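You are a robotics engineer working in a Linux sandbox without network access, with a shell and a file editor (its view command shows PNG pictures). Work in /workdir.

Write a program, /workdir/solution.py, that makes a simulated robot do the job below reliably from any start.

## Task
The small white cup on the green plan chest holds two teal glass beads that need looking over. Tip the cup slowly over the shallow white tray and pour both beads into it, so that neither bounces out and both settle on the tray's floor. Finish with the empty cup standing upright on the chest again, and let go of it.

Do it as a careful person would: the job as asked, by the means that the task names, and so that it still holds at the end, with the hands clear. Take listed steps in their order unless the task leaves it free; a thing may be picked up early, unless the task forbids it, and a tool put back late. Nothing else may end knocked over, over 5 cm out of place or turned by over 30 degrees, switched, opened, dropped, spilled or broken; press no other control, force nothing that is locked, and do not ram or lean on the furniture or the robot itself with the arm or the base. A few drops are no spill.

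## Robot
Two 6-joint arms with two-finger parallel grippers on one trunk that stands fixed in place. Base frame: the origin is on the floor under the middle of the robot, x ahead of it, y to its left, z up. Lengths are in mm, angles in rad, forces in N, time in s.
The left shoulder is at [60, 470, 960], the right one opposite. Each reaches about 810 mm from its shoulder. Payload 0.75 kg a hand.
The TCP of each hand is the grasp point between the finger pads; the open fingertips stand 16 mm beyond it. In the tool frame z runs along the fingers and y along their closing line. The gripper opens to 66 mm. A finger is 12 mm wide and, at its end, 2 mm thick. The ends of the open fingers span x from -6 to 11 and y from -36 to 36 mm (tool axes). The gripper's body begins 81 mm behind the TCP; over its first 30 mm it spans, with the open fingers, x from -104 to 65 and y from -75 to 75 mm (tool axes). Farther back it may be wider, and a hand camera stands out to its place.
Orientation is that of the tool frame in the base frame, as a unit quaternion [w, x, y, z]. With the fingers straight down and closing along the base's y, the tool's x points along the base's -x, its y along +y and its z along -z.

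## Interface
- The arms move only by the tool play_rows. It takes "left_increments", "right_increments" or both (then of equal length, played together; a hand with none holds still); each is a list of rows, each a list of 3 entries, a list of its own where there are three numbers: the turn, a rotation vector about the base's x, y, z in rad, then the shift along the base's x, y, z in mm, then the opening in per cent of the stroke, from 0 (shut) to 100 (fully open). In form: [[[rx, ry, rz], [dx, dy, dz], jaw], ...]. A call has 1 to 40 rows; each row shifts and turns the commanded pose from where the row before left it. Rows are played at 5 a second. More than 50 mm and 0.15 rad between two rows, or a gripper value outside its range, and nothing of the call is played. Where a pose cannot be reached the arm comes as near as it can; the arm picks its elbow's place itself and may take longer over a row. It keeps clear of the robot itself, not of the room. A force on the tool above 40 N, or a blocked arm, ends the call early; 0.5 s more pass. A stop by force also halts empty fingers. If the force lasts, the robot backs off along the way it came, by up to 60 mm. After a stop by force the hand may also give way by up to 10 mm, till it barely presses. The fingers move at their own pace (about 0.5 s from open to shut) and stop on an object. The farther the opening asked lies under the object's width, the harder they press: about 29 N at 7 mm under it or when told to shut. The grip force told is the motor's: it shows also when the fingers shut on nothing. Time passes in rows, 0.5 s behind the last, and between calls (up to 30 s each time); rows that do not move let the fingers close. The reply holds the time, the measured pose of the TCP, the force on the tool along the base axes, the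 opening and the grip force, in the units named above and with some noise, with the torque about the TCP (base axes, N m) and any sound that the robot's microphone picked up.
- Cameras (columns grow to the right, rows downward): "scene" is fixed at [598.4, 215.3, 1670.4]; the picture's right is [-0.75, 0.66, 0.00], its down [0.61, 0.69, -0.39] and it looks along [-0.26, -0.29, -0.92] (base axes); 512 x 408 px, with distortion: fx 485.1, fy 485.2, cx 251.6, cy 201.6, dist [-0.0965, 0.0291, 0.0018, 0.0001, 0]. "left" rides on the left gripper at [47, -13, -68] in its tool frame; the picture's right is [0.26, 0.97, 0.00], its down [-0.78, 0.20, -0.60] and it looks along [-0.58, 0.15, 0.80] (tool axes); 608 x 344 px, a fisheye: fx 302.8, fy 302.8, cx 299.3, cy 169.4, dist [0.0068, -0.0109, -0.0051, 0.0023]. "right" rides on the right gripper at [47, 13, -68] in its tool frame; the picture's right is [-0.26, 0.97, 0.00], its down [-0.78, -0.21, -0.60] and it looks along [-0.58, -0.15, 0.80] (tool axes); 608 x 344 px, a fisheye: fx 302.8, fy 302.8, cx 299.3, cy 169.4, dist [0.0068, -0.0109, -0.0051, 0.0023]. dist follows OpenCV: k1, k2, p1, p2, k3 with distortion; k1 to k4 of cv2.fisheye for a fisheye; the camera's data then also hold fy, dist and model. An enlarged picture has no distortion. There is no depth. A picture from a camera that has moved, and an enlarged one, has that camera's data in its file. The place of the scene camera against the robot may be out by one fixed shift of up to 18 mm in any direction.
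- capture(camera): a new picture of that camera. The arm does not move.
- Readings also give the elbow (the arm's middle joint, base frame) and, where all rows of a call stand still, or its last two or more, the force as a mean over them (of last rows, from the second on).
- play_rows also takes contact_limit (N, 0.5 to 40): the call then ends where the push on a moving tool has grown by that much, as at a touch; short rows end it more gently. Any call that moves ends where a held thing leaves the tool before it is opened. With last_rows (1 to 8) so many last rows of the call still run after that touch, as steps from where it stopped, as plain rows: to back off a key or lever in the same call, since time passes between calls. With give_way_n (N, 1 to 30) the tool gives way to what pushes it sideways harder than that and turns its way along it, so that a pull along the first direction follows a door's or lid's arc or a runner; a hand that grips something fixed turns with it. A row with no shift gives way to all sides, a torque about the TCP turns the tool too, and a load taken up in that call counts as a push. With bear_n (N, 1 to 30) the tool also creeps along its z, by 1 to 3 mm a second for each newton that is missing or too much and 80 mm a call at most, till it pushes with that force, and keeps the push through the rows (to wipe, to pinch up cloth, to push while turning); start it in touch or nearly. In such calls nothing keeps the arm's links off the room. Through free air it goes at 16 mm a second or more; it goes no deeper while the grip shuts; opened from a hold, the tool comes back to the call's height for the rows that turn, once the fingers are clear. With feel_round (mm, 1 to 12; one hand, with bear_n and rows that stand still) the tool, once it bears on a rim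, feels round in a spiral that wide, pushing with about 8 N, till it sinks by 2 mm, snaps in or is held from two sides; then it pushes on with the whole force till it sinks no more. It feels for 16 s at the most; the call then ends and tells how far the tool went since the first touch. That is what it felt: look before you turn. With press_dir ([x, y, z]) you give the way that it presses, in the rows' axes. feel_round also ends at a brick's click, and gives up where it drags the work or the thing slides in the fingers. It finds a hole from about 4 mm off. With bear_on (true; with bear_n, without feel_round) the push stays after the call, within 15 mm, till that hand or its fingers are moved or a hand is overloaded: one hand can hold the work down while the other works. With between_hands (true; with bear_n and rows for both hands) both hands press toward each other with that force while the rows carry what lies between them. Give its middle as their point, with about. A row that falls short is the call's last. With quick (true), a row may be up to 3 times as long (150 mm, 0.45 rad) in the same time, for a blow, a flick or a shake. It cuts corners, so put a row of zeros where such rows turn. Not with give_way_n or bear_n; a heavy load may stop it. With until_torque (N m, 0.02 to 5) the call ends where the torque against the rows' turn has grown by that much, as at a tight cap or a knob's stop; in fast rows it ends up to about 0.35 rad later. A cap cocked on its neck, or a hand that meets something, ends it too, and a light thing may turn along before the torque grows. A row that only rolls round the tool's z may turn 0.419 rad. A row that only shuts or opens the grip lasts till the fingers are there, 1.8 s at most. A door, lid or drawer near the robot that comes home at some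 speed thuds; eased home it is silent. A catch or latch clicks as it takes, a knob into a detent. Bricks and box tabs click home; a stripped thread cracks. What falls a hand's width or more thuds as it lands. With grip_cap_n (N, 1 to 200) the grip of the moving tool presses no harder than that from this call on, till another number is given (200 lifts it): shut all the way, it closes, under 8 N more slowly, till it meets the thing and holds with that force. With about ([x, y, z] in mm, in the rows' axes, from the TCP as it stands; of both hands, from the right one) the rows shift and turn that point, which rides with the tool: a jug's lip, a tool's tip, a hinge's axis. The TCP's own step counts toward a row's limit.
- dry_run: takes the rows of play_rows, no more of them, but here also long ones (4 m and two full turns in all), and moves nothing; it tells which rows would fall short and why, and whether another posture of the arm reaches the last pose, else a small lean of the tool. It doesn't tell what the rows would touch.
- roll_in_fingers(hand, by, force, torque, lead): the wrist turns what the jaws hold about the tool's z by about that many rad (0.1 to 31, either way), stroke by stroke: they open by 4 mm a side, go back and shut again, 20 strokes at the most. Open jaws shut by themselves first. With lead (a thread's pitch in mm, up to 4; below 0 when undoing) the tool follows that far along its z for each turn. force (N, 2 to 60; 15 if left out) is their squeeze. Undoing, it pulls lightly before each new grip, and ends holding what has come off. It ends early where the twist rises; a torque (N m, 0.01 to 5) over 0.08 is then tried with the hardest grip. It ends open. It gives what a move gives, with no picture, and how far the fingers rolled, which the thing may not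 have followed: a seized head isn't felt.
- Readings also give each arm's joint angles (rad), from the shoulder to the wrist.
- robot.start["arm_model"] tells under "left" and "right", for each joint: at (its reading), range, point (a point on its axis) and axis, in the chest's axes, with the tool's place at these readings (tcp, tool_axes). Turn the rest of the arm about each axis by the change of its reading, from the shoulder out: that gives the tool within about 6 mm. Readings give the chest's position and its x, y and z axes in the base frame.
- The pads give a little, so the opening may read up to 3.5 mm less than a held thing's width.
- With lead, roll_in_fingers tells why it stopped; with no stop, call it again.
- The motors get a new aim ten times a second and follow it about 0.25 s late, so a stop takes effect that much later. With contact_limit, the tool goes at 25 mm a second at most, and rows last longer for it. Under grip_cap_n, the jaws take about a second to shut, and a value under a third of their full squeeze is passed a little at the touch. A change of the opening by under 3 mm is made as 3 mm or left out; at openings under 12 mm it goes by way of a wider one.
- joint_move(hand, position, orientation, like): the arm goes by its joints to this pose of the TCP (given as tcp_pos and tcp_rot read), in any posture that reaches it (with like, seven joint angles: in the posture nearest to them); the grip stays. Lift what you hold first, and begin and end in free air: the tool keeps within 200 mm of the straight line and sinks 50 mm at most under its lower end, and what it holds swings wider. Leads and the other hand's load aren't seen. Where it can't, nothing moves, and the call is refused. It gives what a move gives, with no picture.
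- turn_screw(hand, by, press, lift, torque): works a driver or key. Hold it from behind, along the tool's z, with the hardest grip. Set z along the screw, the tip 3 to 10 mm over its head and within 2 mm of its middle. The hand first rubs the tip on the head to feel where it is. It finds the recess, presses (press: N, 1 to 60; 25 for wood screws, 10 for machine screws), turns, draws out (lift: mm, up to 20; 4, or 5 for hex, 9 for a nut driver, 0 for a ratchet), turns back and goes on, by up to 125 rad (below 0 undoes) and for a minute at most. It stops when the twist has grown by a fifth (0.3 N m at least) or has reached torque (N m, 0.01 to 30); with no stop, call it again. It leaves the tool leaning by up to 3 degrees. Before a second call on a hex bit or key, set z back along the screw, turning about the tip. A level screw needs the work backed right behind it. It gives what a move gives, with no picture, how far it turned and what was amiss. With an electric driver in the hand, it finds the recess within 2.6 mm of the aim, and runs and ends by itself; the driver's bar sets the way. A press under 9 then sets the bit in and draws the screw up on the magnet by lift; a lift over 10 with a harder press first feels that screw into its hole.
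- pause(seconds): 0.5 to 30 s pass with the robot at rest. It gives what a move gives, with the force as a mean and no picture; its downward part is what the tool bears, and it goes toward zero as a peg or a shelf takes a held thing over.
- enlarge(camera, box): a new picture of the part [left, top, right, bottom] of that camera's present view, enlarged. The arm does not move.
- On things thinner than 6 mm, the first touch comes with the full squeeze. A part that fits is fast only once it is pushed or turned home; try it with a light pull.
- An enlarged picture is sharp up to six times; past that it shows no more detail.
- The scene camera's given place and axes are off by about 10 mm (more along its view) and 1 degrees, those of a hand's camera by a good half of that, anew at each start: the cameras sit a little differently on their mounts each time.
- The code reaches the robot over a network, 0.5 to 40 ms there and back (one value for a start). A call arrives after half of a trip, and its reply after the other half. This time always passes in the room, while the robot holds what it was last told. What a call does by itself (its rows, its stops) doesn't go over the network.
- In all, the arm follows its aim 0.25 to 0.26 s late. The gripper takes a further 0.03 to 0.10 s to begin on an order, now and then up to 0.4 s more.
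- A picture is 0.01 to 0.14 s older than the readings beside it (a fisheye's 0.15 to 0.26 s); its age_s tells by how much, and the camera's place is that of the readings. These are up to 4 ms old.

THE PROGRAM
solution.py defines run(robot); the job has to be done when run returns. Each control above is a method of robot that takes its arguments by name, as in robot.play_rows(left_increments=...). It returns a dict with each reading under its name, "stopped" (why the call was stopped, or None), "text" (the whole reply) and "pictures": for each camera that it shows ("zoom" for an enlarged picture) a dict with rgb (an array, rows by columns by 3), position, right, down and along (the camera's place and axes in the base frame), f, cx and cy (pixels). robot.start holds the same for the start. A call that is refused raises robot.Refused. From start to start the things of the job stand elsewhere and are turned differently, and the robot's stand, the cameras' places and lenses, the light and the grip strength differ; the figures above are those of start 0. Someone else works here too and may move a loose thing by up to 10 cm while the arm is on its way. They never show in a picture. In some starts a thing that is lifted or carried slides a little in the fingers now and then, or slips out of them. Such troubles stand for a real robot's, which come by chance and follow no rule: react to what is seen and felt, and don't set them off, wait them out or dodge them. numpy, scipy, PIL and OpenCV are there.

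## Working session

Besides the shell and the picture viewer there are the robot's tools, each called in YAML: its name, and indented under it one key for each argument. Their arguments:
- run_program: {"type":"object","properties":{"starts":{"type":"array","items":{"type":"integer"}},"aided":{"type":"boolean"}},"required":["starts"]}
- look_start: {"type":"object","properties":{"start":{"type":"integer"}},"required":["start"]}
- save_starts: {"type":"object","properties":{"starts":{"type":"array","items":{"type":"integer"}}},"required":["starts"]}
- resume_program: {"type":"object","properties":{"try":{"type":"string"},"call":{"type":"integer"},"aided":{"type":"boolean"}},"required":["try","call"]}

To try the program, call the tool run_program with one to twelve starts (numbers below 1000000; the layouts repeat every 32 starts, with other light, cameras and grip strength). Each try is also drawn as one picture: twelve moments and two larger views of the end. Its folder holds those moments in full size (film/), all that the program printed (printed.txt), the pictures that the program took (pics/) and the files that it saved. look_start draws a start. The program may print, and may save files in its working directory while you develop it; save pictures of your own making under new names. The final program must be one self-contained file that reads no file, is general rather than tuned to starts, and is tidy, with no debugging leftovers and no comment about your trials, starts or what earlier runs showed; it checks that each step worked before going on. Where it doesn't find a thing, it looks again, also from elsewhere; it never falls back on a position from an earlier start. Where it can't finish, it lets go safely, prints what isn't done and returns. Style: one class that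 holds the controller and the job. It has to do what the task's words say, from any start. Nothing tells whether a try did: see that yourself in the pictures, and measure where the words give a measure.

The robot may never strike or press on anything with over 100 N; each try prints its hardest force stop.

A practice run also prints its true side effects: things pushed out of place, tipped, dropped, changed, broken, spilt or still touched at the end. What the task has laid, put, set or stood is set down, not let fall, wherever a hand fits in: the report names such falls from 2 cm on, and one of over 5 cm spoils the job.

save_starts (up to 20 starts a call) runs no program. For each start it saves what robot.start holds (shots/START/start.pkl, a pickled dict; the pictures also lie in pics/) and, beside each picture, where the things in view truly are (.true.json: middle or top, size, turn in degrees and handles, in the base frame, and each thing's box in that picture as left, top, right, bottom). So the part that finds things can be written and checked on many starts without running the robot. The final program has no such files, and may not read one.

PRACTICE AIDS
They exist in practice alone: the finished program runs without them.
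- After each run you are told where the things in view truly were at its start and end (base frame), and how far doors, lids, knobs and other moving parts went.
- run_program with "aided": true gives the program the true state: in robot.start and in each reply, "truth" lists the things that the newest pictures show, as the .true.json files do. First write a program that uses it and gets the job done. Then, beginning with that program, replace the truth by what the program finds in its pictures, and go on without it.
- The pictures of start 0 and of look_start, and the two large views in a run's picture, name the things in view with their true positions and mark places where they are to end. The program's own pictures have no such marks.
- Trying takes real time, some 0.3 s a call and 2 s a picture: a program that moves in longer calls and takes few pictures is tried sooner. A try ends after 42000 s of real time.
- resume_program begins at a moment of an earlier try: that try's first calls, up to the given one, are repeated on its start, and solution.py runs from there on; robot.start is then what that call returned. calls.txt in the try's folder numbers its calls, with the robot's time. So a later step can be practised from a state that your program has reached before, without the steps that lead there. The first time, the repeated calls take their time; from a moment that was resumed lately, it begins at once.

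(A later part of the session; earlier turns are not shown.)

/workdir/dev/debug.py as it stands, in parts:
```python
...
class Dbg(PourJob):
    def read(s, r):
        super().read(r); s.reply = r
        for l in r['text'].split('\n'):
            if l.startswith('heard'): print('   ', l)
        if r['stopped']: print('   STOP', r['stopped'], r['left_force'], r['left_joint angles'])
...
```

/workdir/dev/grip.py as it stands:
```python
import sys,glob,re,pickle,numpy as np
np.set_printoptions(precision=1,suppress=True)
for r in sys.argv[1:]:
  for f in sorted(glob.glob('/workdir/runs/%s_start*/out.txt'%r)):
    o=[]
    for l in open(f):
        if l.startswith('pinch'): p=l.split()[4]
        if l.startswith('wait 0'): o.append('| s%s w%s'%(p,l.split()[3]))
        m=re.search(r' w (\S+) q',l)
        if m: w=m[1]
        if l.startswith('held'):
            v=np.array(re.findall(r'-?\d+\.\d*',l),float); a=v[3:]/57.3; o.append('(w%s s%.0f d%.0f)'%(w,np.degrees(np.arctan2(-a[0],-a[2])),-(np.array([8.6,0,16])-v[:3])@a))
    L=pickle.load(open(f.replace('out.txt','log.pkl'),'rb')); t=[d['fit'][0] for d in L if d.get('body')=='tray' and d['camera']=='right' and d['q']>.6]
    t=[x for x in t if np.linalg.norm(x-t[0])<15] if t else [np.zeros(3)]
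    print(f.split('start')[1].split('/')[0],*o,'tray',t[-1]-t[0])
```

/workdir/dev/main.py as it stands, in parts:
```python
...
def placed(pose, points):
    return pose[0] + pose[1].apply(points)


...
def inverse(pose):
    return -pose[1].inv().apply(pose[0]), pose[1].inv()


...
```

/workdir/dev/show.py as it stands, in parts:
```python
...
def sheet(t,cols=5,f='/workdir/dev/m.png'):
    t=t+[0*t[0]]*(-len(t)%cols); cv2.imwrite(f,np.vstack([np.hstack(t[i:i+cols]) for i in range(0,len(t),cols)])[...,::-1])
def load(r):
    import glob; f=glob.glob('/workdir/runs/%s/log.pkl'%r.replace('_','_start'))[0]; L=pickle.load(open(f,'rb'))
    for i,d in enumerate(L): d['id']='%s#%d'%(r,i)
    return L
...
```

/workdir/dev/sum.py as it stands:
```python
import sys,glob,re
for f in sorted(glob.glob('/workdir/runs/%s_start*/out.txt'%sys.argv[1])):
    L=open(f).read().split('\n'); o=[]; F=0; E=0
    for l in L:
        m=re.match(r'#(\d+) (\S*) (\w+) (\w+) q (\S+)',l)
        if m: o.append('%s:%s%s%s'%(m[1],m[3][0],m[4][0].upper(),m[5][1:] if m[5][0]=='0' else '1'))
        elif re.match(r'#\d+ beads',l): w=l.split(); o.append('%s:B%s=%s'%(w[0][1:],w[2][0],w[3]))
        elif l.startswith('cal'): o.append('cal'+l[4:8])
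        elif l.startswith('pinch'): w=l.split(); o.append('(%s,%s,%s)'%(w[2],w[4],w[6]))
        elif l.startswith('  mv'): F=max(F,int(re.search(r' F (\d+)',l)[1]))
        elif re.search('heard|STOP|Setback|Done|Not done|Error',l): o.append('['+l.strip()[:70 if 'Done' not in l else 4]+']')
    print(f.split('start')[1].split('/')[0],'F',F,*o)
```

run_program:
  starts: [160,181,190,164,172,156,157,178]
  aided: true

```text
start 160: the program ran to its end; ended at 85 s after 64 calls; force stops 0; side effects: none; picture: runs/017_start160/film.png
truly, at the start (base frame, mm): glazed cup middle [629.0, 35.0, 808.0], turned 45.0 degrees; developing tray middle [503.0, -88.0, 801.0], turned -134.0 degrees; barrel bead middle [636.0, 42.0, 787.0], turned 45.0 degrees; barrel bead middle [623.0, 29.0, 787.0], turned 45.0 degrees; light box power switch middle [439.0, -283.0, 789.0], turned to -0.0 degrees (shut 0.0, open 50.0)
truly, at the end (base frame, mm): glazed cup middle [636.0, 33.0, 808.0], turned 63.0 degrees; developing tray middle [503.0, -88.0, 801.0], turned -134.0 degrees; barrel bead middle [443.0, -138.0, 785.0], turned -169.0 degrees; barrel bead middle [448.0, -120.0, 787.0], turned 157.0 degrees; light box power switch middle [439.0, -283.0, 789.0], turned to -0.0 degrees (shut 0.0, open 50.0); record player speed dial middle [806.0, 64.0, 857.0], turned to 0.0 degrees (shut 0.0, open 60.0); plan chest prints drawer middle [743.0, -8.0, 702.0], slid to 0.0 (shut 0.0, open 403.0); tracing sheet middle [608.0, -297.0, 812.0], turned 45.0 degrees; light box middle [608.0, -297.0, 793.0], turned -135.0 degrees
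truly, parts that move: light box power switch turns from 0 (shut) to 50 (open) degrees: -0 at the start, -0 to -0 on the way, -0 at the end; record player speed dial turns from 0 (shut) to 60 (open) degrees: 0 at the start, 0 to 0 on the way, 0 at the end; plan chest prints drawer slides from 0 (shut) to 403 (open) mm: 0 at the start, 0 to 0 on the way, 0 at the end; plan chest postcards drawer slides from 0 (shut) to 403 (open) mm: 0 at the start, 0 to 0 on the way, 0 at the end; record player cue lever turns from 0 (shut) to 50 (open) degrees: 0 at the start, 0 to 0 on the way, 0 at the end; record player tone arm turns from 0 (shut) to 32 (open) degrees: 0 at the start, 0 to 0 on the way, 0 at the end; plan chest paintings drawer slides from 0 (shut) to 403 (open) mm: 0 at the start, 0 to 0 on the way, 0 at the end; record player platter turns from 0 (shut) to 360 (open) degrees: 0 at the start, 0 to 0 on the way, 0 at the end

start 181: the program ran to its end; ended at 83 s after 63 calls; force stops 0; side effects: none; picture: runs/017_start181/film.png
truly, at the start (base frame, mm): glazed cup middle [629.0, 35.0, 808.0], turned 45.0 degrees; developing tray middle [462.0, -96.0, 801.0], turned 38.0 degrees; barrel bead middle [636.0, 42.0, 787.0], turned 45.0 degrees; barrel bead middle [623.0, 29.0, 787.0], turned 45.0 degrees; light box power switch middle [439.0, -283.0, 789.0], turned to -0.0 degrees (shut 0.0, open 50.0)
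truly, at the end (base frame, mm): glazed cup middle [639.0, 30.0, 808.0], turned 59.0 degrees; developing tray middle [462.0, -96.0, 801.0], turned 38.0 degrees; barrel bead middle [414.0, -70.0, 787.0], turned -90.0 degrees; barrel bead middle [449.0, -49.0, 787.0], turned -67.0 degrees; record player speed dial middle [806.0, 64.0, 857.0], turned to 0.0 degrees (shut 0.0, open 60.0); light box power switch middle [439.0, -283.0, 789.0], turned to -0.0 degrees (shut 0.0, open 50.0); plan chest prints drawer middle [743.0, -8.0, 702.0], slid to 0.0 (shut 0.0, open 403.0); tracing sheet middle [608.0, -297.0, 812.0], turned 45.0 degrees; light box middle [608.0, -297.0, 793.0], turned -135.0 degrees
truly, parts that move: light box power switch turns from 0 (shut) to 50 (open) degrees: -0 at the start, -0 to -0 on the way, -0 at the end; record player speed dial turns from 0 (shut) to 60 (open) degrees: 0 at the start, 0 to 0 on the way, 0 at the end; plan chest prints drawer slides from 0 (shut) to 403 (open) mm: 0 at the start, 0 to 0 on the way, 0 at the end; plan chest postcards drawer slides from 0 (shut) to 403 (open) mm: 0 at the start, 0 to 0 on the way, 0 at the end; record player cue lever turns from 0 (shut) to 50 (open) degrees: 0 at the start, 0 to 0 on the way, 0 at the end; record player tone arm turns from 0 (shut) to 32 (open) degrees: 0 at the start, 0 to 0 on the way, 0 at the end; plan chest paintings drawer slides from 0 (shut) to 403 (open) mm: 0 at the start, 0 to 0 on the way, 0 at the end; record player platter turns from 0 (shut) to 360 (open) degrees: 0 at the start, 0 to 0 on the way, 0 at the end

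start 190: the program ran to its end; ended at 87 s after 67 calls; force stops 0; side effects: none; picture: runs/017_start190/film.png
truly, at the start (base frame, mm): glazed cup middle [629.0, 35.0, 808.0], turned 45.0 degrees; developing tray middle [468.0, -102.0, 801.0], turned -145.0 degrees; barrel bead middle [636.0, 42.0, 787.0], turned 45.0 degrees; barrel bead middle [623.0, 29.0, 787.0], turned 45.0 degrees; light box power switch middle [439.0, -283.0, 789.0], turned to -0.0 degrees (shut 0.0, open 50.0); tracing sheet middle [608.0, -297.0, 812.0], turned 45.0 degrees
truly, at the end (base frame, mm): glazed cup middle [638.0, 27.0, 808.0], turned 61.0 degrees; developing tray middle [468.0, -102.0, 801.0], turned -145.0 degrees; barrel bead middle [365.0, -113.0, 785.0], turned 8.0 degrees; barrel bead middle [433.0, -89.0, 787.0], turned -19.0 degrees; record player speed dial middle [806.0, 63.0, 857.0], turned to 0.0 degrees (shut 0.0, open 60.0); light box power switch middle [439.0, -283.0, 789.0], turned to -0.0 degrees (shut 0.0, open 50.0); plan chest prints drawer middle [743.0, -8.0, 702.0], slid to 0.0 (shut 0.0, open 403.0); tracing sheet middle [608.0, -297.0, 812.0], turned 45.0 degrees; light box middle [608.0, -297.0, 793.0], turned -135.0 degrees
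truly, parts that move: light box power switch turns from 0 (shut) to 50 (open) degrees: -0 at the start, -0 to -0 on the way, -0 at the end; record player speed dial turns from 0 (shut) to 60 (open) degrees: 0 at the start, 0 to 0 on the way, 0 at the end; plan chest prints drawer slides from 0 (shut) to 403 (open) mm: 0 at the start, 0 to 0 on the way, 0 at the end; plan chest postcards drawer slides from 0 (shut) to 403 (open) mm: 0 at the start, 0 to 0 on the way, 0 at the end; record player cue lever turns from 0 (shut) to 50 (open) degrees: 0 at the start, 0 to 0 on the way, 0 at the end; record player tone arm turns from 0 (shut) to 32 (open) degrees: 0 at the start, 0 to 0 on the way, 0 at the end; plan chest paintings drawer slides from 0 (shut) to 403 (open) mm: 0 at the start, 0 to 0 on the way, 0 at the end; record player platter turns from 0 (shut) to 360 (open) degrees: 0 at the start, 0 to 0 on the way, 0 at the end

start 164: the program ran to its end; ended at 86 s after 65 calls; force stops 0; side effects: none; picture: runs/017_start164/film.png
truly, at the start (base frame, mm): glazed cup middle [665.0, 141.0, 808.0], turned 45.0 degrees; developing tray middle [499.0, 1.0, 801.0], turned 36.0 degrees; barrel bead middle [671.0, 148.0, 787.0], turned 45.0 degrees; barrel bead middle [658.0, 135.0, 787.0], turned 45.0 degrees; light box power switch middle [474.0, -177.0, 789.0], turned to -0.0 degrees (shut 0.0, open 50.0)
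truly, at the end (base frame, mm): glazed cup middle [671.0, 137.0, 808.0], turned 49.0 degrees; developing tray middle [499.0, 1.0, 801.0], turned 36.0 degrees; barrel bead middle [559.0, 80.0, 787.0], turned 150.0 degrees; barrel bead middle [520.0, 34.0, 787.0], turned -109.0 degrees; light box power switch middle [474.0, -177.0, 789.0], turned to -0.0 degrees (shut 0.0, open 50.0); record player speed dial middle [841.0, 170.0, 857.0], turned to 0.0 degrees (shut 0.0, open 60.0); plan chest prints drawer middle [778.0, 98.0, 702.0], slid to 0.0 (shut 0.0, open 403.0); tracing sheet middle [643.0, -191.0, 812.0], turned 45.0 degrees; light box middle [643.0, -191.0, 793.0], turned -135.0 degrees
truly, parts that move: light box power switch turns from 0 (shut) to 50 (open) degrees: -0 at the start, -0 to -0 on the way, -0 at the end; record player speed dial turns from 0 (shut) to 60 (open) degrees: 0 at the start, 0 to 0 on the way, 0 at the end; plan chest prints drawer slides from 0 (shut) to 403 (open) mm: 0 at the start, 0 to 0 on the way, 0 at the end; plan chest postcards drawer slides from 0 (shut) to 403 (open) mm: 0 at the start, 0 to 0 on the way, 0 at the end; record player cue lever turns from 0 (shut) to 50 (open) degrees: 0 at the start, 0 to 0 on the way, 0 at the end; record player tone arm turns from 0 (shut) to 32 (open) degrees: 0 at the start, 0 to 0 on the way, 0 at the end; plan chest paintings drawer slides from 0 (shut) to 403 (open) mm: 0 at the start, 0 to 0 on the way, 0 at the end; record player platter turns from 0 (shut) to 360 (open) degrees: 0 at the start, 0 to 0 on the way, 0 at the end

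start 172: the program ran to its end; ended at 87 s after 66 calls; force stops 0; side effects: none; picture: runs/017_start172/film.png
truly, at the start (base frame, mm): glazed cup middle [665.0, 141.0, 808.0], turned 45.0 degrees; developing tray middle [482.0, 1.0, 801.0], turned 49.0 degrees; barrel bead middle [671.0, 148.0, 787.0], turned 45.0 degrees; barrel bead middle [658.0, 135.0, 787.0], turned 45.0 degrees; light box power switch middle [474.0, -177.0, 789.0], turned to -0.0 degrees (shut 0.0, open 50.0)
truly, at the end (base frame, mm): glazed cup middle [672.0, 137.0, 808.0], turned 46.0 degrees; developing tray middle [482.0, 1.0, 801.0], turned 49.0 degrees; barrel bead middle [514.0, 84.0, 785.0], turned -100.0 degrees; barrel bead middle [469.0, 97.0, 787.0], turned -104.0 degrees; light box power switch middle [474.0, -177.0, 789.0], turned to -0.0 degrees (shut 0.0, open 50.0); record player speed dial middle [841.0, 170.0, 857.0], turned to 0.0 degrees (shut 0.0, open 60.0); plan chest prints drawer middle [778.0, 98.0, 702.0], slid to 0.0 (shut 0.0, open 403.0); tracing sheet middle [643.0, -191.0, 812.0], turned 45.0 degrees; light box middle [643.0, -191.0, 793.0], turned -135.0 degrees
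truly, parts that move: light box power switch turns from 0 (shut) to 50 (open) degrees: -0 at the start, -0 to -0 on the way, -0 at the end; record player speed dial turns from 0 (shut) to 60 (open) degrees: 0 at the start, 0 to 0 on the way, 0 at the end; plan chest prints drawer slides from 0 (shut) to 403 (open) mm: 0 at the start, 0 to 0 on the way, 0 at the end; plan chest postcards drawer slides from 0 (shut) to 403 (open) mm: 0 at the start, 0 to 0 on the way, 0 at the end; record player cue lever turns from 0 (shut) to 50 (open) degrees: 0 at the start, 0 to 0 on the way, 0 at the end; record player tone arm turns from 0 (shut) to 32 (open) degrees: 0 at the start, 0 to 0 on the way, 0 at the end; record player platter turns from 0 (shut) to 360 (open) degrees: 0 at the start, 0 to 0 on the way, 0 at the end; plan chest paintings drawer slides from 0 (shut) to 403 (open) mm: 0 at the start, 0 to 0 on the way, 0 at the end

start 156: the program ran to its end; ended at 86 s after 63 calls; force stops 0; side effects: none; picture: runs/017_start156/film.png
truly, at the start (base frame, mm): glazed cup middle [629.0, 106.0, 808.0], turned 45.0 degrees; developing tray middle [443.0, -49.0, 801.0], turned -127.0 degrees; barrel bead middle [636.0, 112.0, 787.0], turned 45.0 degrees; barrel bead middle [623.0, 100.0, 787.0], turned 45.0 degrees; light box power switch middle [439.0, -213.0, 789.0], turned to -0.0 degrees (shut 0.0, open 50.0); tracing sheet middle [608.0, -226.0, 812.0], turned 45.0 degrees
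truly, at the end (base frame, mm): glazed cup middle [630.0, 102.0, 808.0], turned 57.0 degrees; developing tray middle [443.0, -49.0, 801.0], turned -127.0 degrees; barrel bead middle [383.0, -96.0, 785.0], turned -26.0 degrees; barrel bead middle [355.0, -47.0, 787.0], turned 121.0 degrees; light box power switch middle [439.0, -213.0, 789.0], turned to -0.0 degrees (shut 0.0, open 50.0); record player speed dial middle [806.0, 134.0, 857.0], turned to 0.0 degrees (shut 0.0, open 60.0); plan chest prints drawer middle [743.0, 63.0, 702.0], slid to 0.0 (shut 0.0, open 403.0); tracing sheet middle [608.0, -226.0, 812.0], turned 45.0 degrees; light box middle [608.0, -226.0, 793.0], turned -135.0 degrees
truly, parts that move: light box power switch turns from 0 (shut) to 50 (open) degrees: -0 at the start, -0 to -0 on the way, -0 at the end; record player speed dial turns from 0 (shut) to 60 (open) degrees: 0 at the start, 0 to 0 on the way, 0 at the end; plan chest prints drawer slides from 0 (shut) to 403 (open) mm: 0 at the start, 0 to 0 on the way, 0 at the end; plan chest postcards drawer slides from 0 (shut) to 403 (open) mm: 0 at the start, 0 to 0 on the way, 0 at the end; record player cue lever turns from 0 (shut) to 50 (open) degrees: 0 at the start, 0 to 0 on the way, 0 at the end; record player tone arm turns from 0 (shut) to 32 (open) degrees: 0 at the start, 0 to 0 on the way, 0 at the end; plan chest paintings drawer slides from 0 (shut) to 403 (open) mm: 0 at the start, 0 to 0 on the way, 0 at the end; record player platter turns from 0 (shut) to 360 (open) degrees: 0 at the start, 0 to 0 on the way, 0 at the end

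start 157: the program ran to its end; ended at 84 s after 67 calls; force stops 0; side effects: none; picture: runs/017_start157/film.png
truly, at the start (base frame, mm): glazed cup middle [629.0, 106.0, 808.0], turned 45.0 degrees; developing tray middle [502.0, -6.0, 801.0], turned 41.0 degrees; barrel bead middle [636.0, 112.0, 787.0], turned 45.0 degrees; barrel bead middle [623.0, 100.0, 787.0], turned 45.0 degrees; light box power switch middle [439.0, -213.0, 789.0], turned to -0.0 degrees (shut 0.0, open 50.0)
truly, at the end (base frame, mm): glazed cup middle [636.0, 106.0, 808.0], turned 60.0 degrees; developing tray middle [502.0, -6.0, 801.0], turned 41.0 degrees; barrel bead middle [510.0, 24.0, 787.0], turned 154.0 degrees; barrel bead middle [406.0, -39.0, 787.0], turned 33.0 degrees; light box power switch middle [439.0, -213.0, 789.0], turned to -0.0 degrees (shut 0.0, open 50.0); record player speed dial middle [806.0, 134.0, 857.0], turned to 0.0 degrees (shut 0.0, open 60.0); tracing sheet middle [608.0, -226.0, 812.0], turned 45.0 degrees; plan chest prints drawer middle [743.0, 63.0, 702.0], slid to 0.0 (shut 0.0, open 403.0); light box middle [608.0, -226.0, 793.0], turned -135.0 degrees
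truly, parts that move: light box power switch turns from 0 (shut) to 50 (open) degrees: -0 at the start, -0 to -0 on the way, -0 at the end; record player speed dial turns from 0 (shut) to 60 (open) degrees: 0 at the start, 0 to 0 on the way, 0 at the end; plan chest prints drawer slides from 0 (shut) to 403 (open) mm: 0 at the start, 0 to 0 on the way, 0 at the end; plan chest postcards drawer slides from 0 (shut) to 403 (open) mm: 0 at the start, 0 to 0 on the way, 0 at the end; record player cue lever turns from 0 (shut) to 50 (open) degrees: 0 at the start, 0 to 0 on the way, 0 at the end; record player tone arm turns from 0 (shut) to 32 (open) degrees: 0 at the start, 0 to 0 on the way, 0 at the end; plan chest paintings drawer slides from 0 (shut) to 403 (open) mm: 0 at the start, 0 to 0 on the way, 0 at the end; record player platter turns from 0 (shut) to 360 (open) degrees: 0 at the start, 0 to 0 on the way, 0 at the end

start 178: the program ran to its end; ended at 87 s after 68 calls; force stops 0; side effects: none; picture: runs/017_start178/film.png
truly, at the start (base frame, mm): glazed cup middle [629.0, 106.0, 808.0], turned 45.0 degrees; developing tray middle [456.0, -43.0, 801.0], turned -141.0 degrees; barrel bead middle [636.0, 112.0, 787.0], turned 45.0 degrees; barrel bead middle [623.0, 100.0, 787.0], turned 45.0 degrees; light box power switch middle [439.0, -213.0, 789.0], turned to -0.0 degrees (shut 0.0, open 50.0); tracing sheet middle [608.0, -226.0, 812.0], turned 45.0 degrees
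truly, at the end (base frame, mm): glazed cup middle [632.0, 108.0, 808.0], turned 51.0 degrees; developing tray middle [456.0, -43.0, 801.0], turned -141.0 degrees; barrel bead middle [438.0, 13.0, 785.0], turned -114.0 degrees; barrel bead middle [403.0, -27.0, 787.0], turned -111.0 degrees; light box power switch middle [439.0, -213.0, 789.0], turned to -0.0 degrees (shut 0.0, open 50.0); record player speed dial middle [806.0, 134.0, 857.0], turned to 0.0 degrees (shut 0.0, open 60.0); plan chest prints drawer middle [743.0, 63.0, 702.0], slid to 0.0 (shut 0.0, open 403.0); tracing sheet middle [608.0, -226.0, 812.0], turned 45.0 degrees; light box middle [608.0, -226.0, 793.0], turned -135.0 degrees
truly, parts that move: light box power switch turns from 0 (shut) to 50 (open) degrees: -0 at the start, -0 to -0 on the way, -0 at the end; record player speed dial turns from 0 (shut) to 60 (open) degrees: 0 at the start, 0 to 0 on the way, 0 at the end; plan chest prints drawer slides from 0 (shut) to 403 (open) mm: 0 at the start, 0 to 0 on the way, 0 at the end; plan chest postcards drawer slides from 0 (shut) to 403 (open) mm: 0 at the start, 0 to 0 on the way, 0 at the end; record player cue lever turns from 0 (shut) to 50 (open) degrees: 0 at the start, 0 to 0 on the way, 0 at the end; record player tone arm turns from 0 (shut) to 32 (open) degrees: 0 at the start, 0 to 0 on the way, 0 at the end; plan chest paintings drawer slides from 0 (shut) to 403 (open) mm: 0 at the start, 0 to 0 on the way, 0 at the end; record player platter turns from 0 (shut) to 360 (open) degrees: 0 at the start, 0 to 0 on the way, 0 at the end
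```

```bash
cd /workdir; python dev/sum.py 017; python dev/grip.py 017; cat runs/017_start160/out.txt
```

```text
156 F 29 0:sC.30 1:sC1 2:sT.97 cal0.98 3:lC1 4:rT.84 5:rC.89 (22,48,-35) 6:lC.79 (22,48,-35) 7:lC.75 8:lC.83 9:lC.81 10:rT.71 11:rC.78 12:lC.77 13:lC.87 14:rT.82 15:Br=2 [Done]
157 F 28 0:sC1 1:sT.98 cal0.98 2:lC.99 3:rT.95 4:rC.77 (22,48,-5) 5:lC.74 (22,46,-5) 6:lC.71 7:lC.93 8:lC.81 9:rT.76 10:rC.72 11:lC.81 12:lC.76 13:rT.95 14:Br=1 15:sT.91 16:Bs=2 [Done]
160 F 32 0:sC1 1:sT.92 cal0.87 2:lC1 3:rT.75 4:rC.78 (16,52,-26) 5:lC.82 (19,56,-22) 6:lC.71 7:lC.34 8:lC.82 9:rT.62 10:rC.76 11:lC.68 12:lC.78 13:rT.74 14:Br=2 [Done]
164 F 27 0:sC.38 1:sC1 2:sT.91 cal0.98 3:lC.96 4:rT.98 5:rC.90 (22,48,-35) 6:lC.78 (18,48,-35) 7:lC.70 8:lC.80 9:lC.73 10:rT.77 11:rC.70 12:rC.75 [heard: thud] 13:lC.78 14:lC.85 15:rT.90 16:Br=2 [Done]
172 F 28 0:sC1 1:sT.68 2:sT1 3:sT.02 4:sT.76 cal0.91 5:lC1 6:rT.97 7:rC.93 (22,48,-35) 8:lC.83 (22,48,-35) 9:lC.77 10:lC.84 11:lC.87 12:rT.77 13:rC.81 [heard: thud, thud] 14:lC.84 15:lC.85 16:rT.97 17:Br=2 [Done]
178 F 29 0:sC.95 1:sT.97 cal0.98 2:lC.99 3:rT.89 4:rC.93 (26,48,-35) 5:lC.85 (26,48,-35) 6:lC.75 7:lC.81 8:lC.82 9:rT.74 10:rC.64 11:rC.66 12:sT.88 13:sC.93 14:lC.78 15:lC.82 16:rT.87 17:Br=2 [Done]
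181 F 32 0:sC.98 1:sT.99 cal0.99 2:lC.98 3:rT.99 4:rC.89 (17,50,-36) 5:lC.82 (16,52,-36) 6:lC.77 7:lC.87 8:lC.71 9:rT.78 10:rC.73 11:lC.93 12:lC.78 13:rT.94 14:Br=2 [Done]
190 F 28 0:sC1 1:sT.93 cal1.00 2:lC.99 3:rT.84 4:rC.87 (17,50,-35) 5:lC.82 (20,54,-32) 6:lC.69 7:lC.91 8:lC.80 9:rT.70 10:rC.77 11:lC.80 12:lC.78 13:rT.81 14:Br=1 15:sT.94 16:Bs=2 [Done]
156 | s48 w7.3 (w5.6 s37 d12) (w5.6 s39 d13) (w5.6 s38 d12) tray [ 0.3  0.3 -0.3]
157 | s46 w9.0 (w8.8 s44 d17) (w8.8 s45 d18) (w6.3 s32 d17) tray [-0.2  0.3  0.1]
160 | s56 w8.1 (w7.8 s56 d12) (w7.8 s52 d8) (w7.7 s52 d8) tray [ 0.5 -0.   0.1]
164 | s48 w7.6 (w4.3 s35 d14) (w4.3 s36 d15) (w2.9 s37 d12) tray [ 0.3 -0.2 -0.3]
172 | s48 w8.2 (w5.5 s34 d14) (w3.5 s33 d15) (w3.1 s31 d14) tray [ 0.3 -0.6  0.1]
178 | s48 w7.3 (w6.9 s45 d15) (w6.3 s44 d15) (w5.9 s42 d16) tray [-0.2  0.2 -0.3]
181 | s52 w9.1 (w7.3 s44 d13) (w7.3 s43 d13) (w7.3 s44 d13) tray [ 0.3 -0.1 -0. ]
190 | s54 w8.1 (w7.2 s44 d12) (w7.0 s45 d12) (w7.0 s45 d12) tray [-0.1 -0.1 -0.3]
> work
#0 look_round<survey scene cup q 1.00 [627.  32. 836.] d [-0.2  2.1 15.9] ang 1.1
#1 look_round<survey scene tray q 0.92 [502. -90. 815.] d [ -3.   -7.6 -27.7] ang 0.9
  mv t7 look_from<survey [498. 143. 986.] err [-1.3  0.7  5.8] F 26 w 66.0 q [ 57.   3.  81. -10.]
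cal 0.87 [ 3.6 -5.8  1.2]
#2 see_cup<survey left cup q 1.00 [630.  51. 826.] d [  3.   18.9 -10.4] ang 3.5
#3 survey right tray q 0.75 [501. -81. 832.] d [-1.2  9.2 16.6] ang 0.7
     truth [('glaz', [629.0, 35.0, 808.0], 0), ('deve', [503.0, -88.0, 801.0], 0), ('barr', [636.0, 42.0, 787.0], 0), ('barr', [623.0, 29.0, 787.0], 0)]
#4 survey right cup q 0.78 [622.  47. 848.] d [ -7.6 -13.2   4.6] ang 3.6
reg [510. -77. 810.] d [ 7.6 13.2 -4.8] yaw 48
pinch az 16 slant 52 overlap -26
  mv t12 pick_up [615.  76. 888.] err [-0.9 -1.2  1.1] F 19 w 34.1 q [ 66. -38.  25.  34.]
#5 see_cup<pick_up left cup q 0.82 [646.  46. 833.] d [15.6 -5.4  7.4] ang 1.5
pinch az 19 slant 56 overlap -22
  mv t14 pick_up [625.  74. 874.] err [ 0.6 -1.9  3.1] F 12 w 34.1 q [ 67. -61.  22.  59.]
#6 see_cup<pick_up left cup q 0.71 [649.  47. 837.] d [3.4 1.4 3.6] ang 0.1
  mv t17 pick_up [652.  69. 860.] err [-3.2 -0.7 -2.7] F 26 w 34.1 q [ 57. -53.  24.  50.]
  mv t18 pick_up [664.  68. 842.] err [-0.2  0.1  2.5] F 28 w 33.9 q [ 51. -50.  24.  47.]
  mv t19 pick_up [664.  68. 842.] err [ 1.1 -1.   2.5] F 24 w 33.9 q [ 50. -50.  24.  47.]
     truth [('glaz', [636.0, 34.0, 808.0], 0), ('deve', [503.0, -88.0, 801.0], 0), ('barr', [642.0, 40.0, 787.0], 0)]
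wait 0.0 w 8.1
     truth [('glaz', [648.0, 36.0, 809.0], 3), ('deve', [503.0, -88.0, 801.0], 0)]
  mv t23 lift<pick_up [666.  68. 864.] err [ -1.2   1.6 -13.5] F 11 w 7.8 q [ 50. -46.  26.  42.]
  mv t25 lift<pick_up [665.  69. 915.] err [-0.2  1.2 -4.1] F 12 w 7.8 q [ 47. -37.  32.  31.]
#7 check_hold<lift<pick_up left cup q 0.34 kept
held [  1.7 -25.6  -3.6] [-46.6  10.9 -31.5]
  mv t30 carry_to_tray<pour [496. -70. 924.] err [ 0.3 -0.5  1.7] F 27 w 7.8 q [ 62. -39.  26.  34.]
  mv t34 carry_to_tray<pour [496. -70. 939.] err [ 0.1 -2.3  2.5] F 24 w 7.8 q [ 67. -77.  26.   8.]
#8 check_hold<tip<pour left cup q 0.82 
held [ -2.4 -21.8   8.9] [-43.9  11.7 -34.9]
#9 tip<pour right tray q 0.62 [501. -81. 832.] d [0.4 0.1 0.5] ang 0.3
     truth [('glaz', [494.0, -67.0, 899.0], 56), ('deve', [503.0, -88.0, 801.0], 0), ('barr', [509.0, -58.0, 888.0], 56), ('barr', [501.0, -59.0, 876.0], 56)]
#10 tip<pour right cup q 0.76 [468. -73. 920.] d [ -0.4   4.2 -13.9] ang 2.6
reg [526. -86. 832.] d [ 0.4 -3.9 14. ] yaw 48
  mv t40 tip<pour [497. -74. 872.] err [-0.3 -3.1  7.5] F 13 w 7.7 q [  71. -112.   25.   43.]
  mv t52 tip<pour [497. -74. 893.] err [-1.9 -1.8  2.2] F 6 w 7.7 q [  74. -130.   37.  -53.]
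wait None w 7.7
     truth [('glaz', [517.0, -72.0, 910.0], 132), ('deve', [503.0, -88.0, 801.0], 0), ('barr', [443.0, -138.0, 785.0], 0), ('barr', [448.0, -120.0, 787.0], 90)]
  mv t59 tip<pour [497. -74. 872.] err [ 1.7  2.7 -4.8] F 27 w 7.7 q [  72. -111.   26.   43.]
  mv t60 retrace<pour [497. -74. 897.] err [ 0.9  2.4 -2.9] F 10 w 7.7 q [  72. -104.   25.   35.]
  mv t64 retrace<pour [496. -70. 924.] err [ 0.2  3.9 -5.5] F 10 w 7.7 q [ 64. -42.  26.  36.]
  mv t68 retrace<pour [666.  68. 919.] err [-0.7  1.6  0.4] F 32 w 7.7 q [ 48. -38.  31.  33.]
#11 check_hold<set_down left cup q 0.68 kept
held [ -2.4 -21.8   8.9] [-43.9  11.7 -34.9]
  mv t71 set_down [653.  69. 859.] err [0.3 0.7 1.1] F 7 w 7.7 q [ 53. -45.  27.  42.]
  mv t74 set_down [653.  69. 839.] err [ 0.5 -1.8  4.1] F 18 w 7.7 q [ 53. -48.  26.  45.]
  mv t76 set_down [653.  69. 831.] err [ 1.6 -2.9 12.2] F 26 w 7.7 q [ 52. -49.  25.  46.]
  mv t76 set_down [655.  66. 846.] err [ 0.1  0.3 -2.5] F 1 w 7.7 q [ 52. -47.  25.  44.]
     truth [('glaz', [637.0, 34.0, 809.0], 2), ('deve', [503.0, -88.0, 801.0], 0), ('barr', [443.0, -138.0, 785.0], 0), ('barr', [448.0, -120.0, 787.0], 90)]
wait 52.0 w 34.6
     truth [('glaz', [635.0, 32.0, 809.0], 3), ('deve', [503.0, -88.0, 801.0], 0), ('barr', [443.0, -138.0, 785.0], 0), ('barr', [448.0, -120.0, 787.0], 90)]
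  mv t81 let_go<set_down [620.  75. 889.] err [ 1.3 -0.7  1.4] F 27 w 34.7 q [ 66. -53.  26.  51.]
#12 see_cup<set_down left cup q 0.78 [654.  46. 835.] d [ 0.3  1.8 -0.8] ang 0.2
  mv t84 look_from [521. 151. 985.] err [-1.4 -0.5  3.4] F 30 w 65.7 q [ 50.   2.  84. -10.]
#13 count_beads<count_beads right tray q 0.74 [501. -81. 832.] d [ 0.1 -0.1 -0.4] ang 0.4
     truth [('glaz', [636.0, 33.0, 808.0], 0), ('deve', [503.0, -88.0, 801.0], 0), ('barr', [443.0, -138.0, 785.0], 0), ('barr', [448.0, -120.0, 787.0], 90)]
#14 beads right 2
Done: both beads lie in the tray and the cup stands on the chest.
```

View /workdir/runs/017_start160/film.png

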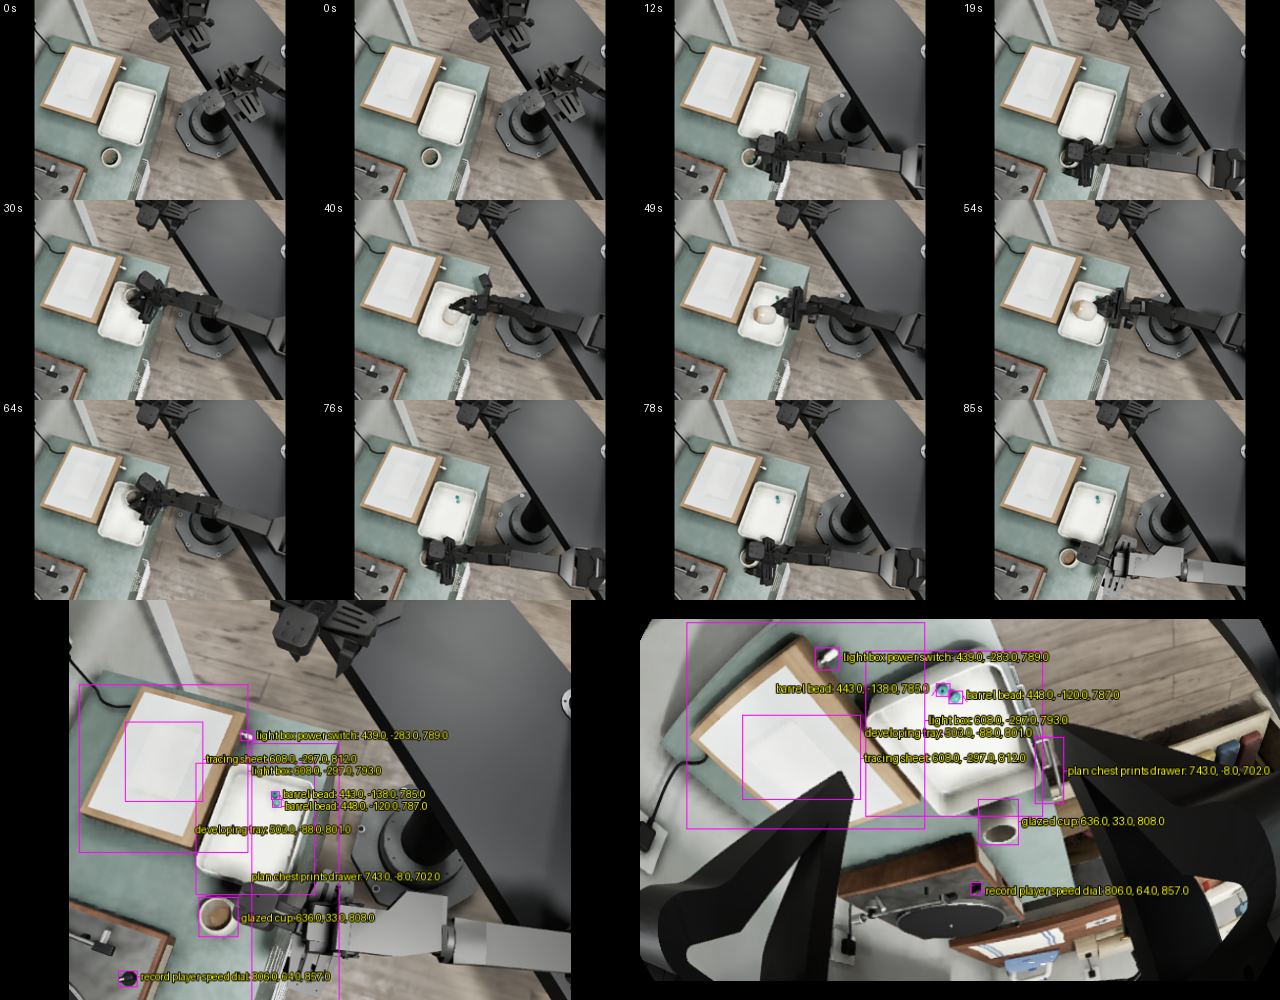

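```bash
cd /workdir; grep -h -B3 -A2 "not in the fingers" runs/01[3-7]*/out.txt | cut -c1-150 | head -40; echo; grep -E "mv|held|wait|truth" runs/017_start164/out.txt | cut -c1-130 | sed -n 7,40p; echo;  grep -E "mv|held|wait|truth" runs/017_start157/out.txt | cut -c1-130 | sed -n 7,40p; python dev/show.py 017_160:7r,7,8,11r,11 017_164:8,9,13r,13,14
```

```text
  mv t20 pick_up [676. 162. 841.] err [0.7 0.2 1.9] F 19 w 33.8 q [ 61. -45.  27.  38.]
     truth [('glaz', [665.0, 141.0, 808.0], 0), ('deve', [499.0, 1.0, 801.0], 0), ('barr', [658.0, 135.0, 787.0], 0)]
wait 0.0 w 7.6
     truth [('glaz', [668.0, 141.0, 808.0], 0), ('deve', [499.0, 1.0, 801.0], 0), ('barr', [673.0, 149.0, 787.0], 0), ('barr', [66
  mv t23 lift<pick_up [676. 162. 862.] err [-1.6 -0.7 -8.9] F 11 w 5.4 q [ 60. -40.  29.  32.]
  mv t25 lift<pick_up [674. 161. 918.] err [-1.1 -0.4 -3.1] F 11 w 4.3 q [ 57. -32.  36.  23.]
held [  0.3 -26.7  -0. ] [-32.6   8.5 -46.3]
  mv t30 carry_to_tray<pour [473.  20. 924.] err [0.5 0.3 3.5] F 8 w 4.3 q [ 75. -52.  48.  59.]
  mv t36 carry_to_tray<pour [473.  20. 939.] err [ 0.6 -4.6  9.8] F 7 w 4.3 q [ 103. -152.   46.   82.]
held [ -0.9 -27.5  -1. ] [-33.1   7.8 -46.1]
     truth [('glaz', [499.0, 9.0, 912.0], 69), ('deve', [499.0, 1.0, 801.0], 0), ('barr', [517.0, 21.0, 900.0], 70), ('barr', [513
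  mv t42 tip<pour [472.  22. 902.] err [ 1.2 -0.1  4. ] F 15 w 4.3 q [ 103. -155.   51.   84.]
  mv t55 tip<pour [472.  22. 950.] err [ 0.2  1.6 -0.4] F 14 w 4.3 q [ 103. -155.   62.  -29.]
wait None w 4.0
     truth [('glaz', [508.0, 36.0, 976.0], 134), ('deve', [499.0, 1.0, 801.0], 0), ('barr', [559.0, 80.0, 787.0], 90), ('barr', [5
  mv t62 tip<pour [472.  22. 902.] err [ 2.5 -0.2  2. ] F 18 w 3.2 q [ 103. -155.   51.   85.]
  mv t63 retrace<pour [472.  22. 927.] err [1.5 0.2 1.6] F 20 w 3.2 q [ 104. -153.   48.   83.]
  mv t68 retrace<pour [473.  20. 924.] err [-3.2  3.4 -8.6] F 23 w 2.9 q [ 75. -51.  49.  58.]
  mv t72 retrace<pour [676. 162. 917.] err [-1.4  0.4 -4.4] F 27 w 2.9 q [ 57. -33.  35.  24.]
held [  0.8 -26.    1.1] [-33.9   9.8 -45.2]
  mv t75 set_down [671. 162. 859.] err [-1.3  2.3 -3.2] F 21 w 2.9 q [ 55. -29.  37.  22.]
  mv t77 set_down [671. 162. 839.] err [ 2.1 -0.4  8.2] F 26 w 2.9 q [ 55. -31.  35.  23.]
  mv t78 set_down [673. 162. 849.] err [-0.6 -0.3 -2.1] F 18 w 2.9 q [ 55. -30.  36.  23.]
     truth [('glaz', [669.0, 138.0, 809.0], 4), ('deve', [499.0, 1.0, 801.0], 0), ('barr', [559.0, 80.0, 787.0], 90), ('barr', [52
wait 52.0 w 33.8
     truth [('glaz', [671.0, 137.0, 808.0], 0), ('deve', [499.0, 1.0, 801.0], 0), ('barr', [559.0, 80.0, 787.0], 90), ('barr', [52
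  mv t83 let_go<set_down [644. 159. 897.] err [ 1.6 -1.5  2.7] F 27 w 33.8 q [ 63. -31.  38.  23.]
  mv t86 look_from [522. 228. 990.] err [-1.6  2.3  6.1] F 11 w 65.9 q [ 66.   2.  78. -10.]
     truth [('glaz', [671.0, 137.0, 808.0], 0), ('deve', [499.0, 1.0, 801.0], 0), ('barr', [559.0, 80.0, 787.0], 90), ('barr', [52

  mv t19 pick_up [645. 135. 838.] err [ 0.2  0.6 -0.2] F 10 w 33.8 q [ 65. -40.  27.  42.]
     truth [('glaz', [628.0, 106.0, 808.0], 2), ('deve', [502.0, -6.0, 801.0], 0)]
wait 0.0 w 9.0
     truth [('glaz', [631.0, 110.0, 808.0], 0), ('deve', [502.0, -6.0, 801.0], 0)]
  mv t22 lift<pick_up [645. 136. 857.] err [-1.4  0.2 -8.4] F 11 w 9.0 q [ 65. -37.  29.  38.]
  mv t24 lift<pick_up [643. 136. 914.] err [-1.1 -0.8 -2.4] F 10 w 8.8 q [ 62. -29.  36.  28.]
held [  0.4 -22.9  -6.8] [-38.7  11.4 -40.7]
  mv t29 carry_to_tray<pour [474.  18. 923.] err [0.9 1.2 6.1] F 9 w 8.8 q [ 74. -46.  46.  59.]
  mv t35 carry_to_tray<pour [474.  18. 938.] err [ 0.2 -2.2  3. ] F 20 w 8.8 q [ 102. -151.   33.   79.]
held [ -1.2 -23.9  -7. ] [-39.6  11.1 -39.9]
     truth [('glaz', [486.0, 18.0, 908.0], 64), ('deve', [502.0, -6.0, 801.0], 0), ('barr', [493.0, 11.0, 887.0], 109), ('barr', [
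  mv t41 tip<pour [479.  15. 865.] err [1.4 0.  0.9] F 16 w 8.8 q [ 100. -156.   39.   84.]
  mv t53 tip<pour [479.  15. 897.] err [-1.1  0.  -0.3] F 5 w 8.6 q [ 101. -157.   54.  -29.]
wait None w 8.6
     truth [('glaz', [498.0, 16.0, 926.0], 133), ('deve', [502.0, -6.0, 801.0], 0), ('barr', [510.0, 24.0, 787.0], 90), ('barr', [
  mv t60 tip<pour [479.  15. 865.] err [ 2.3 -0.2  1.9] F 19 w 8.4 q [ 100. -156.   39.   85.]
  mv t61 retrace<pour [479.  15. 890.] err [ 0.9  0.1 -0.6] F 18 w 8.4 q [ 101. -154.   37.   82.]
  mv t66 retrace<pour [474.  18. 923.] err [-5.2  3.6 -8.9] F 21 w 6.3 q [ 75. -44.  46.  58.]
  mv t70 retrace<pour [645. 136. 912.] err [-3.5  1.1 -5.2] F 24 w 6.3 q [ 63. -30.  35.  30.]
held [ -1.9 -26.2  -3.2] [-29.5  10.5 -48. ]
  mv t73 set_down [641. 138. 850.] err [-3.2 -0.6 -1.5] F 28 w 6.3 q [ 54. -20.  43.  20.]
  mv t75 set_down [641. 138. 830.] err [2.6 0.1 9.7] F 25 w 6.3 q [ 54. -21.  41.  21.]
  mv t76 set_down [644. 138. 842.] err [ 0.5 -0.3  0.8] F 11 w 6.3 q [ 53. -21.  42.  21.]
     truth [('glaz', [635.0, 108.0, 812.0], 3), ('deve', [502.0, -6.0, 801.0], 0), ('barr', [510.0, 24.0, 787.0], 90), ('barr', [4
wait 52.0 w 34.2
     truth [('glaz', [636.0, 106.0, 808.0], 0), ('deve', [502.0, -6.0, 801.0], 0), ('barr', [510.0, 24.0, 787.0], 90), ('barr', [4
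  mv t80 let_go<set_down [623. 138. 896.] err [2.7 1.3 0.4] F 28 w 34.2 q [ 58. -21.  45.  21.]
  mv t84 look_from [495. 206. 989.] err [-0.9 -0.7  7.8] F 22 w 65.9 q [ 70.   2.  76. -10.]
     truth [('glaz', [636.0, 106.0, 808.0], 0), ('deve', [502.0, -6.0, 801.0], 0), ('barr', [510.0, 24.0, 787.0], 90), ('barr', [4
     truth [('glaz', [636.0, 106.0, 808.0], 0), ('deve', [502.0, -6.0, 801.0], 0), ('barr', [510.0, 24.0, 787.0], 90), ('barr', [4
```

View /workdir/dev/m.png

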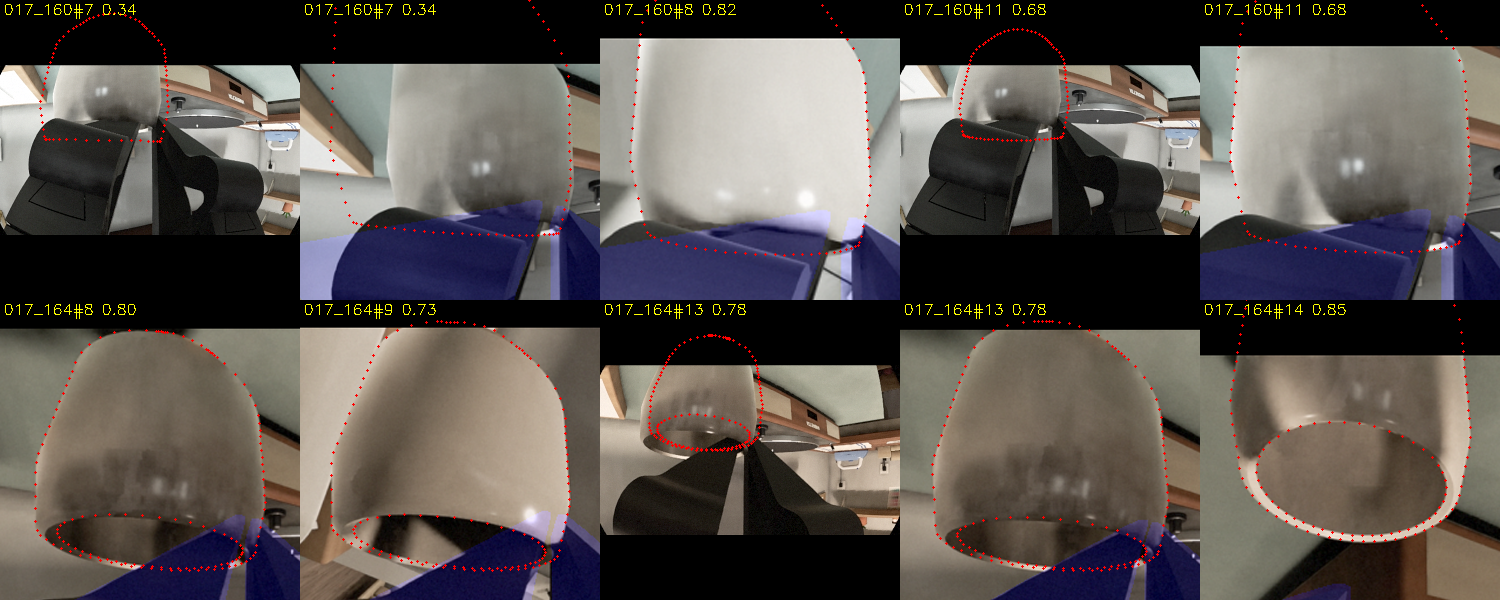

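```bash
cd /workdir; python - <<'E'
exec(open('/workdir/dev/show.py').read().split("if __name__")[0])
T=[]
for n,i in (('017_160',6),('017_160',7),('017_164',7),('017_164',13),('017_190',7),('017_181',7)):
    d=load(n)[i]; c=d['raw']; T.append(cv2.resize((255*(c['rgb']/255.)**.6).astype(np.uint8),(608,344)))
    print(n,c['rgb'].shape,c['f'],placed(inverse(d['pose']),c['position']),d['pose'][1].inv().apply(c['along'])*100)
sheet(T,2)
E
grep -h " w [0-2]\.[0-9]" runs/0*/out.txt | cut -c1-120 | head -20
```

```text
017_160 (344, 608, 3) 302.8 [ 48.2 -13.2 -67.4] [-57.6  15.1  80.4]
017_160 (344, 608, 3) 302.8 [ 47.8 -13.2 -67.4] [-57.6  15.1  80.4]
017_164 (344, 608, 3) 302.8 [ 48.3 -12.5 -67.4] [-57.7  15.2  80.2]
017_164 (344, 608, 3) 302.8 [ 48.4 -12.6 -67.5] [-57.7  15.2  80.3]
017_190 (344, 608, 3) 302.8 [ 47.9 -12.6 -67.2] [-57.7  15.2  80.2]
017_181 (344, 608, 3) 302.8 [ 47.7 -12.9 -67. ] [-57.7  15.2  80.3]
  mv t30 recover [645. 140. 921.] err [ 3.  -1.6 13.5] F 8 w 0.0 q [ 63. -31.  33.  30.]
  mv t31 retrace<recover [646. 138. 913.] err [-1.6  2.4  3.2] F 6 w 0.0 q [ 66. -34.  31.  33.]
  mv t74 recover [676. 168. 926.] err [ 2.9 -2.5 12.6] F 9 w 0.0 q [ 56. -30.  36.  27.]
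  mv t76 retrace<recover [674. 168. 916.] err [-0.9  0.4  3.1] F 4 w 0.0 q [ 60. -33.  33.  31.]
  mv t108 recover [719. 199. 933.] err [ 2.8 -2.2 12.1] F 9 w 0.0 q [ 46. -28.  37.  26.]
  mv t109 retrace<recover [718. 198. 916.] err [-1.6  0.   3.2] F 10 w 0.0 q [ 52. -32.  33.  30.]
  mv t153 pick_up [750. 236. 864.] err [ -0.5   2.3 -14. ] F 11 w 2.9 q [ 48. -49.  28.  49.]
  mv t155 pick_up [750. 238. 915.] err [ 3.2 -2.  -3.1] F 13 w 2.9 q [ 43. -39.  34.  37.]
  mv t164 carry_to_tray<pour [437. -58. 925.] err [-1.4  5.1  6. ] F 19 w 2.9 q [ 77. -62.  33.  69.]
  mv t169 carry_to_tray<pour [437. -58. 940.] err [-0.  -1.  -2.6] F 21 w 2.9 q [  88. -122.   31.   54.]
  mv t180 tip<pour [431. -45. 864.] err [-3.2 -1.7  8.6] F 13 w 2.9 q [  93. -136.   40.   71.]
  mv t190 tip<pour [431. -45. 871.] err [-1.6  2.4 -0.7] F 11 w 2.9 q [  93. -130.   40.  -46.]
wait None w 2.9
  mv t196 tip<pour [431. -45. 864.] err [ 3.   0.7 -0.5] F 19 w 2.9 q [  93. -138.   41.   73.]
  mv t198 retrace<pour [431. -45. 889.] err [-1.8 -0.5 -2.1] F 14 w 2.9 q [  94. -134.   38.   68.]
  mv t202 retrace<pour [437. -58. 925.] err [-1.8  2.1 -6.1] F 8 w 2.9 q [ 74. -61.  36.  68.]
  mv t209 retrace<pour [750. 236. 919.] err [-1.7 -2.3 -6.6] F 24 w 2.9 q [ 46. -42.  32.  41.]
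  mv t212 set_down [745. 236. 866.] err [-2.8  0.4 -3.3] F 6 w 2.9 q [ 48. -37.  30.  40.]
  mv t214 set_down [745. 236. 846.] err [2.2 0.4 5.2] F 25 w 2.9 q [ 47. -39.  29.  42.]
14 z 883 w 0.0 f 23 [([661.0, 135.0, 808.0], 0)] stopped in row 1 (left hand): the held thing left the tool;  []
```

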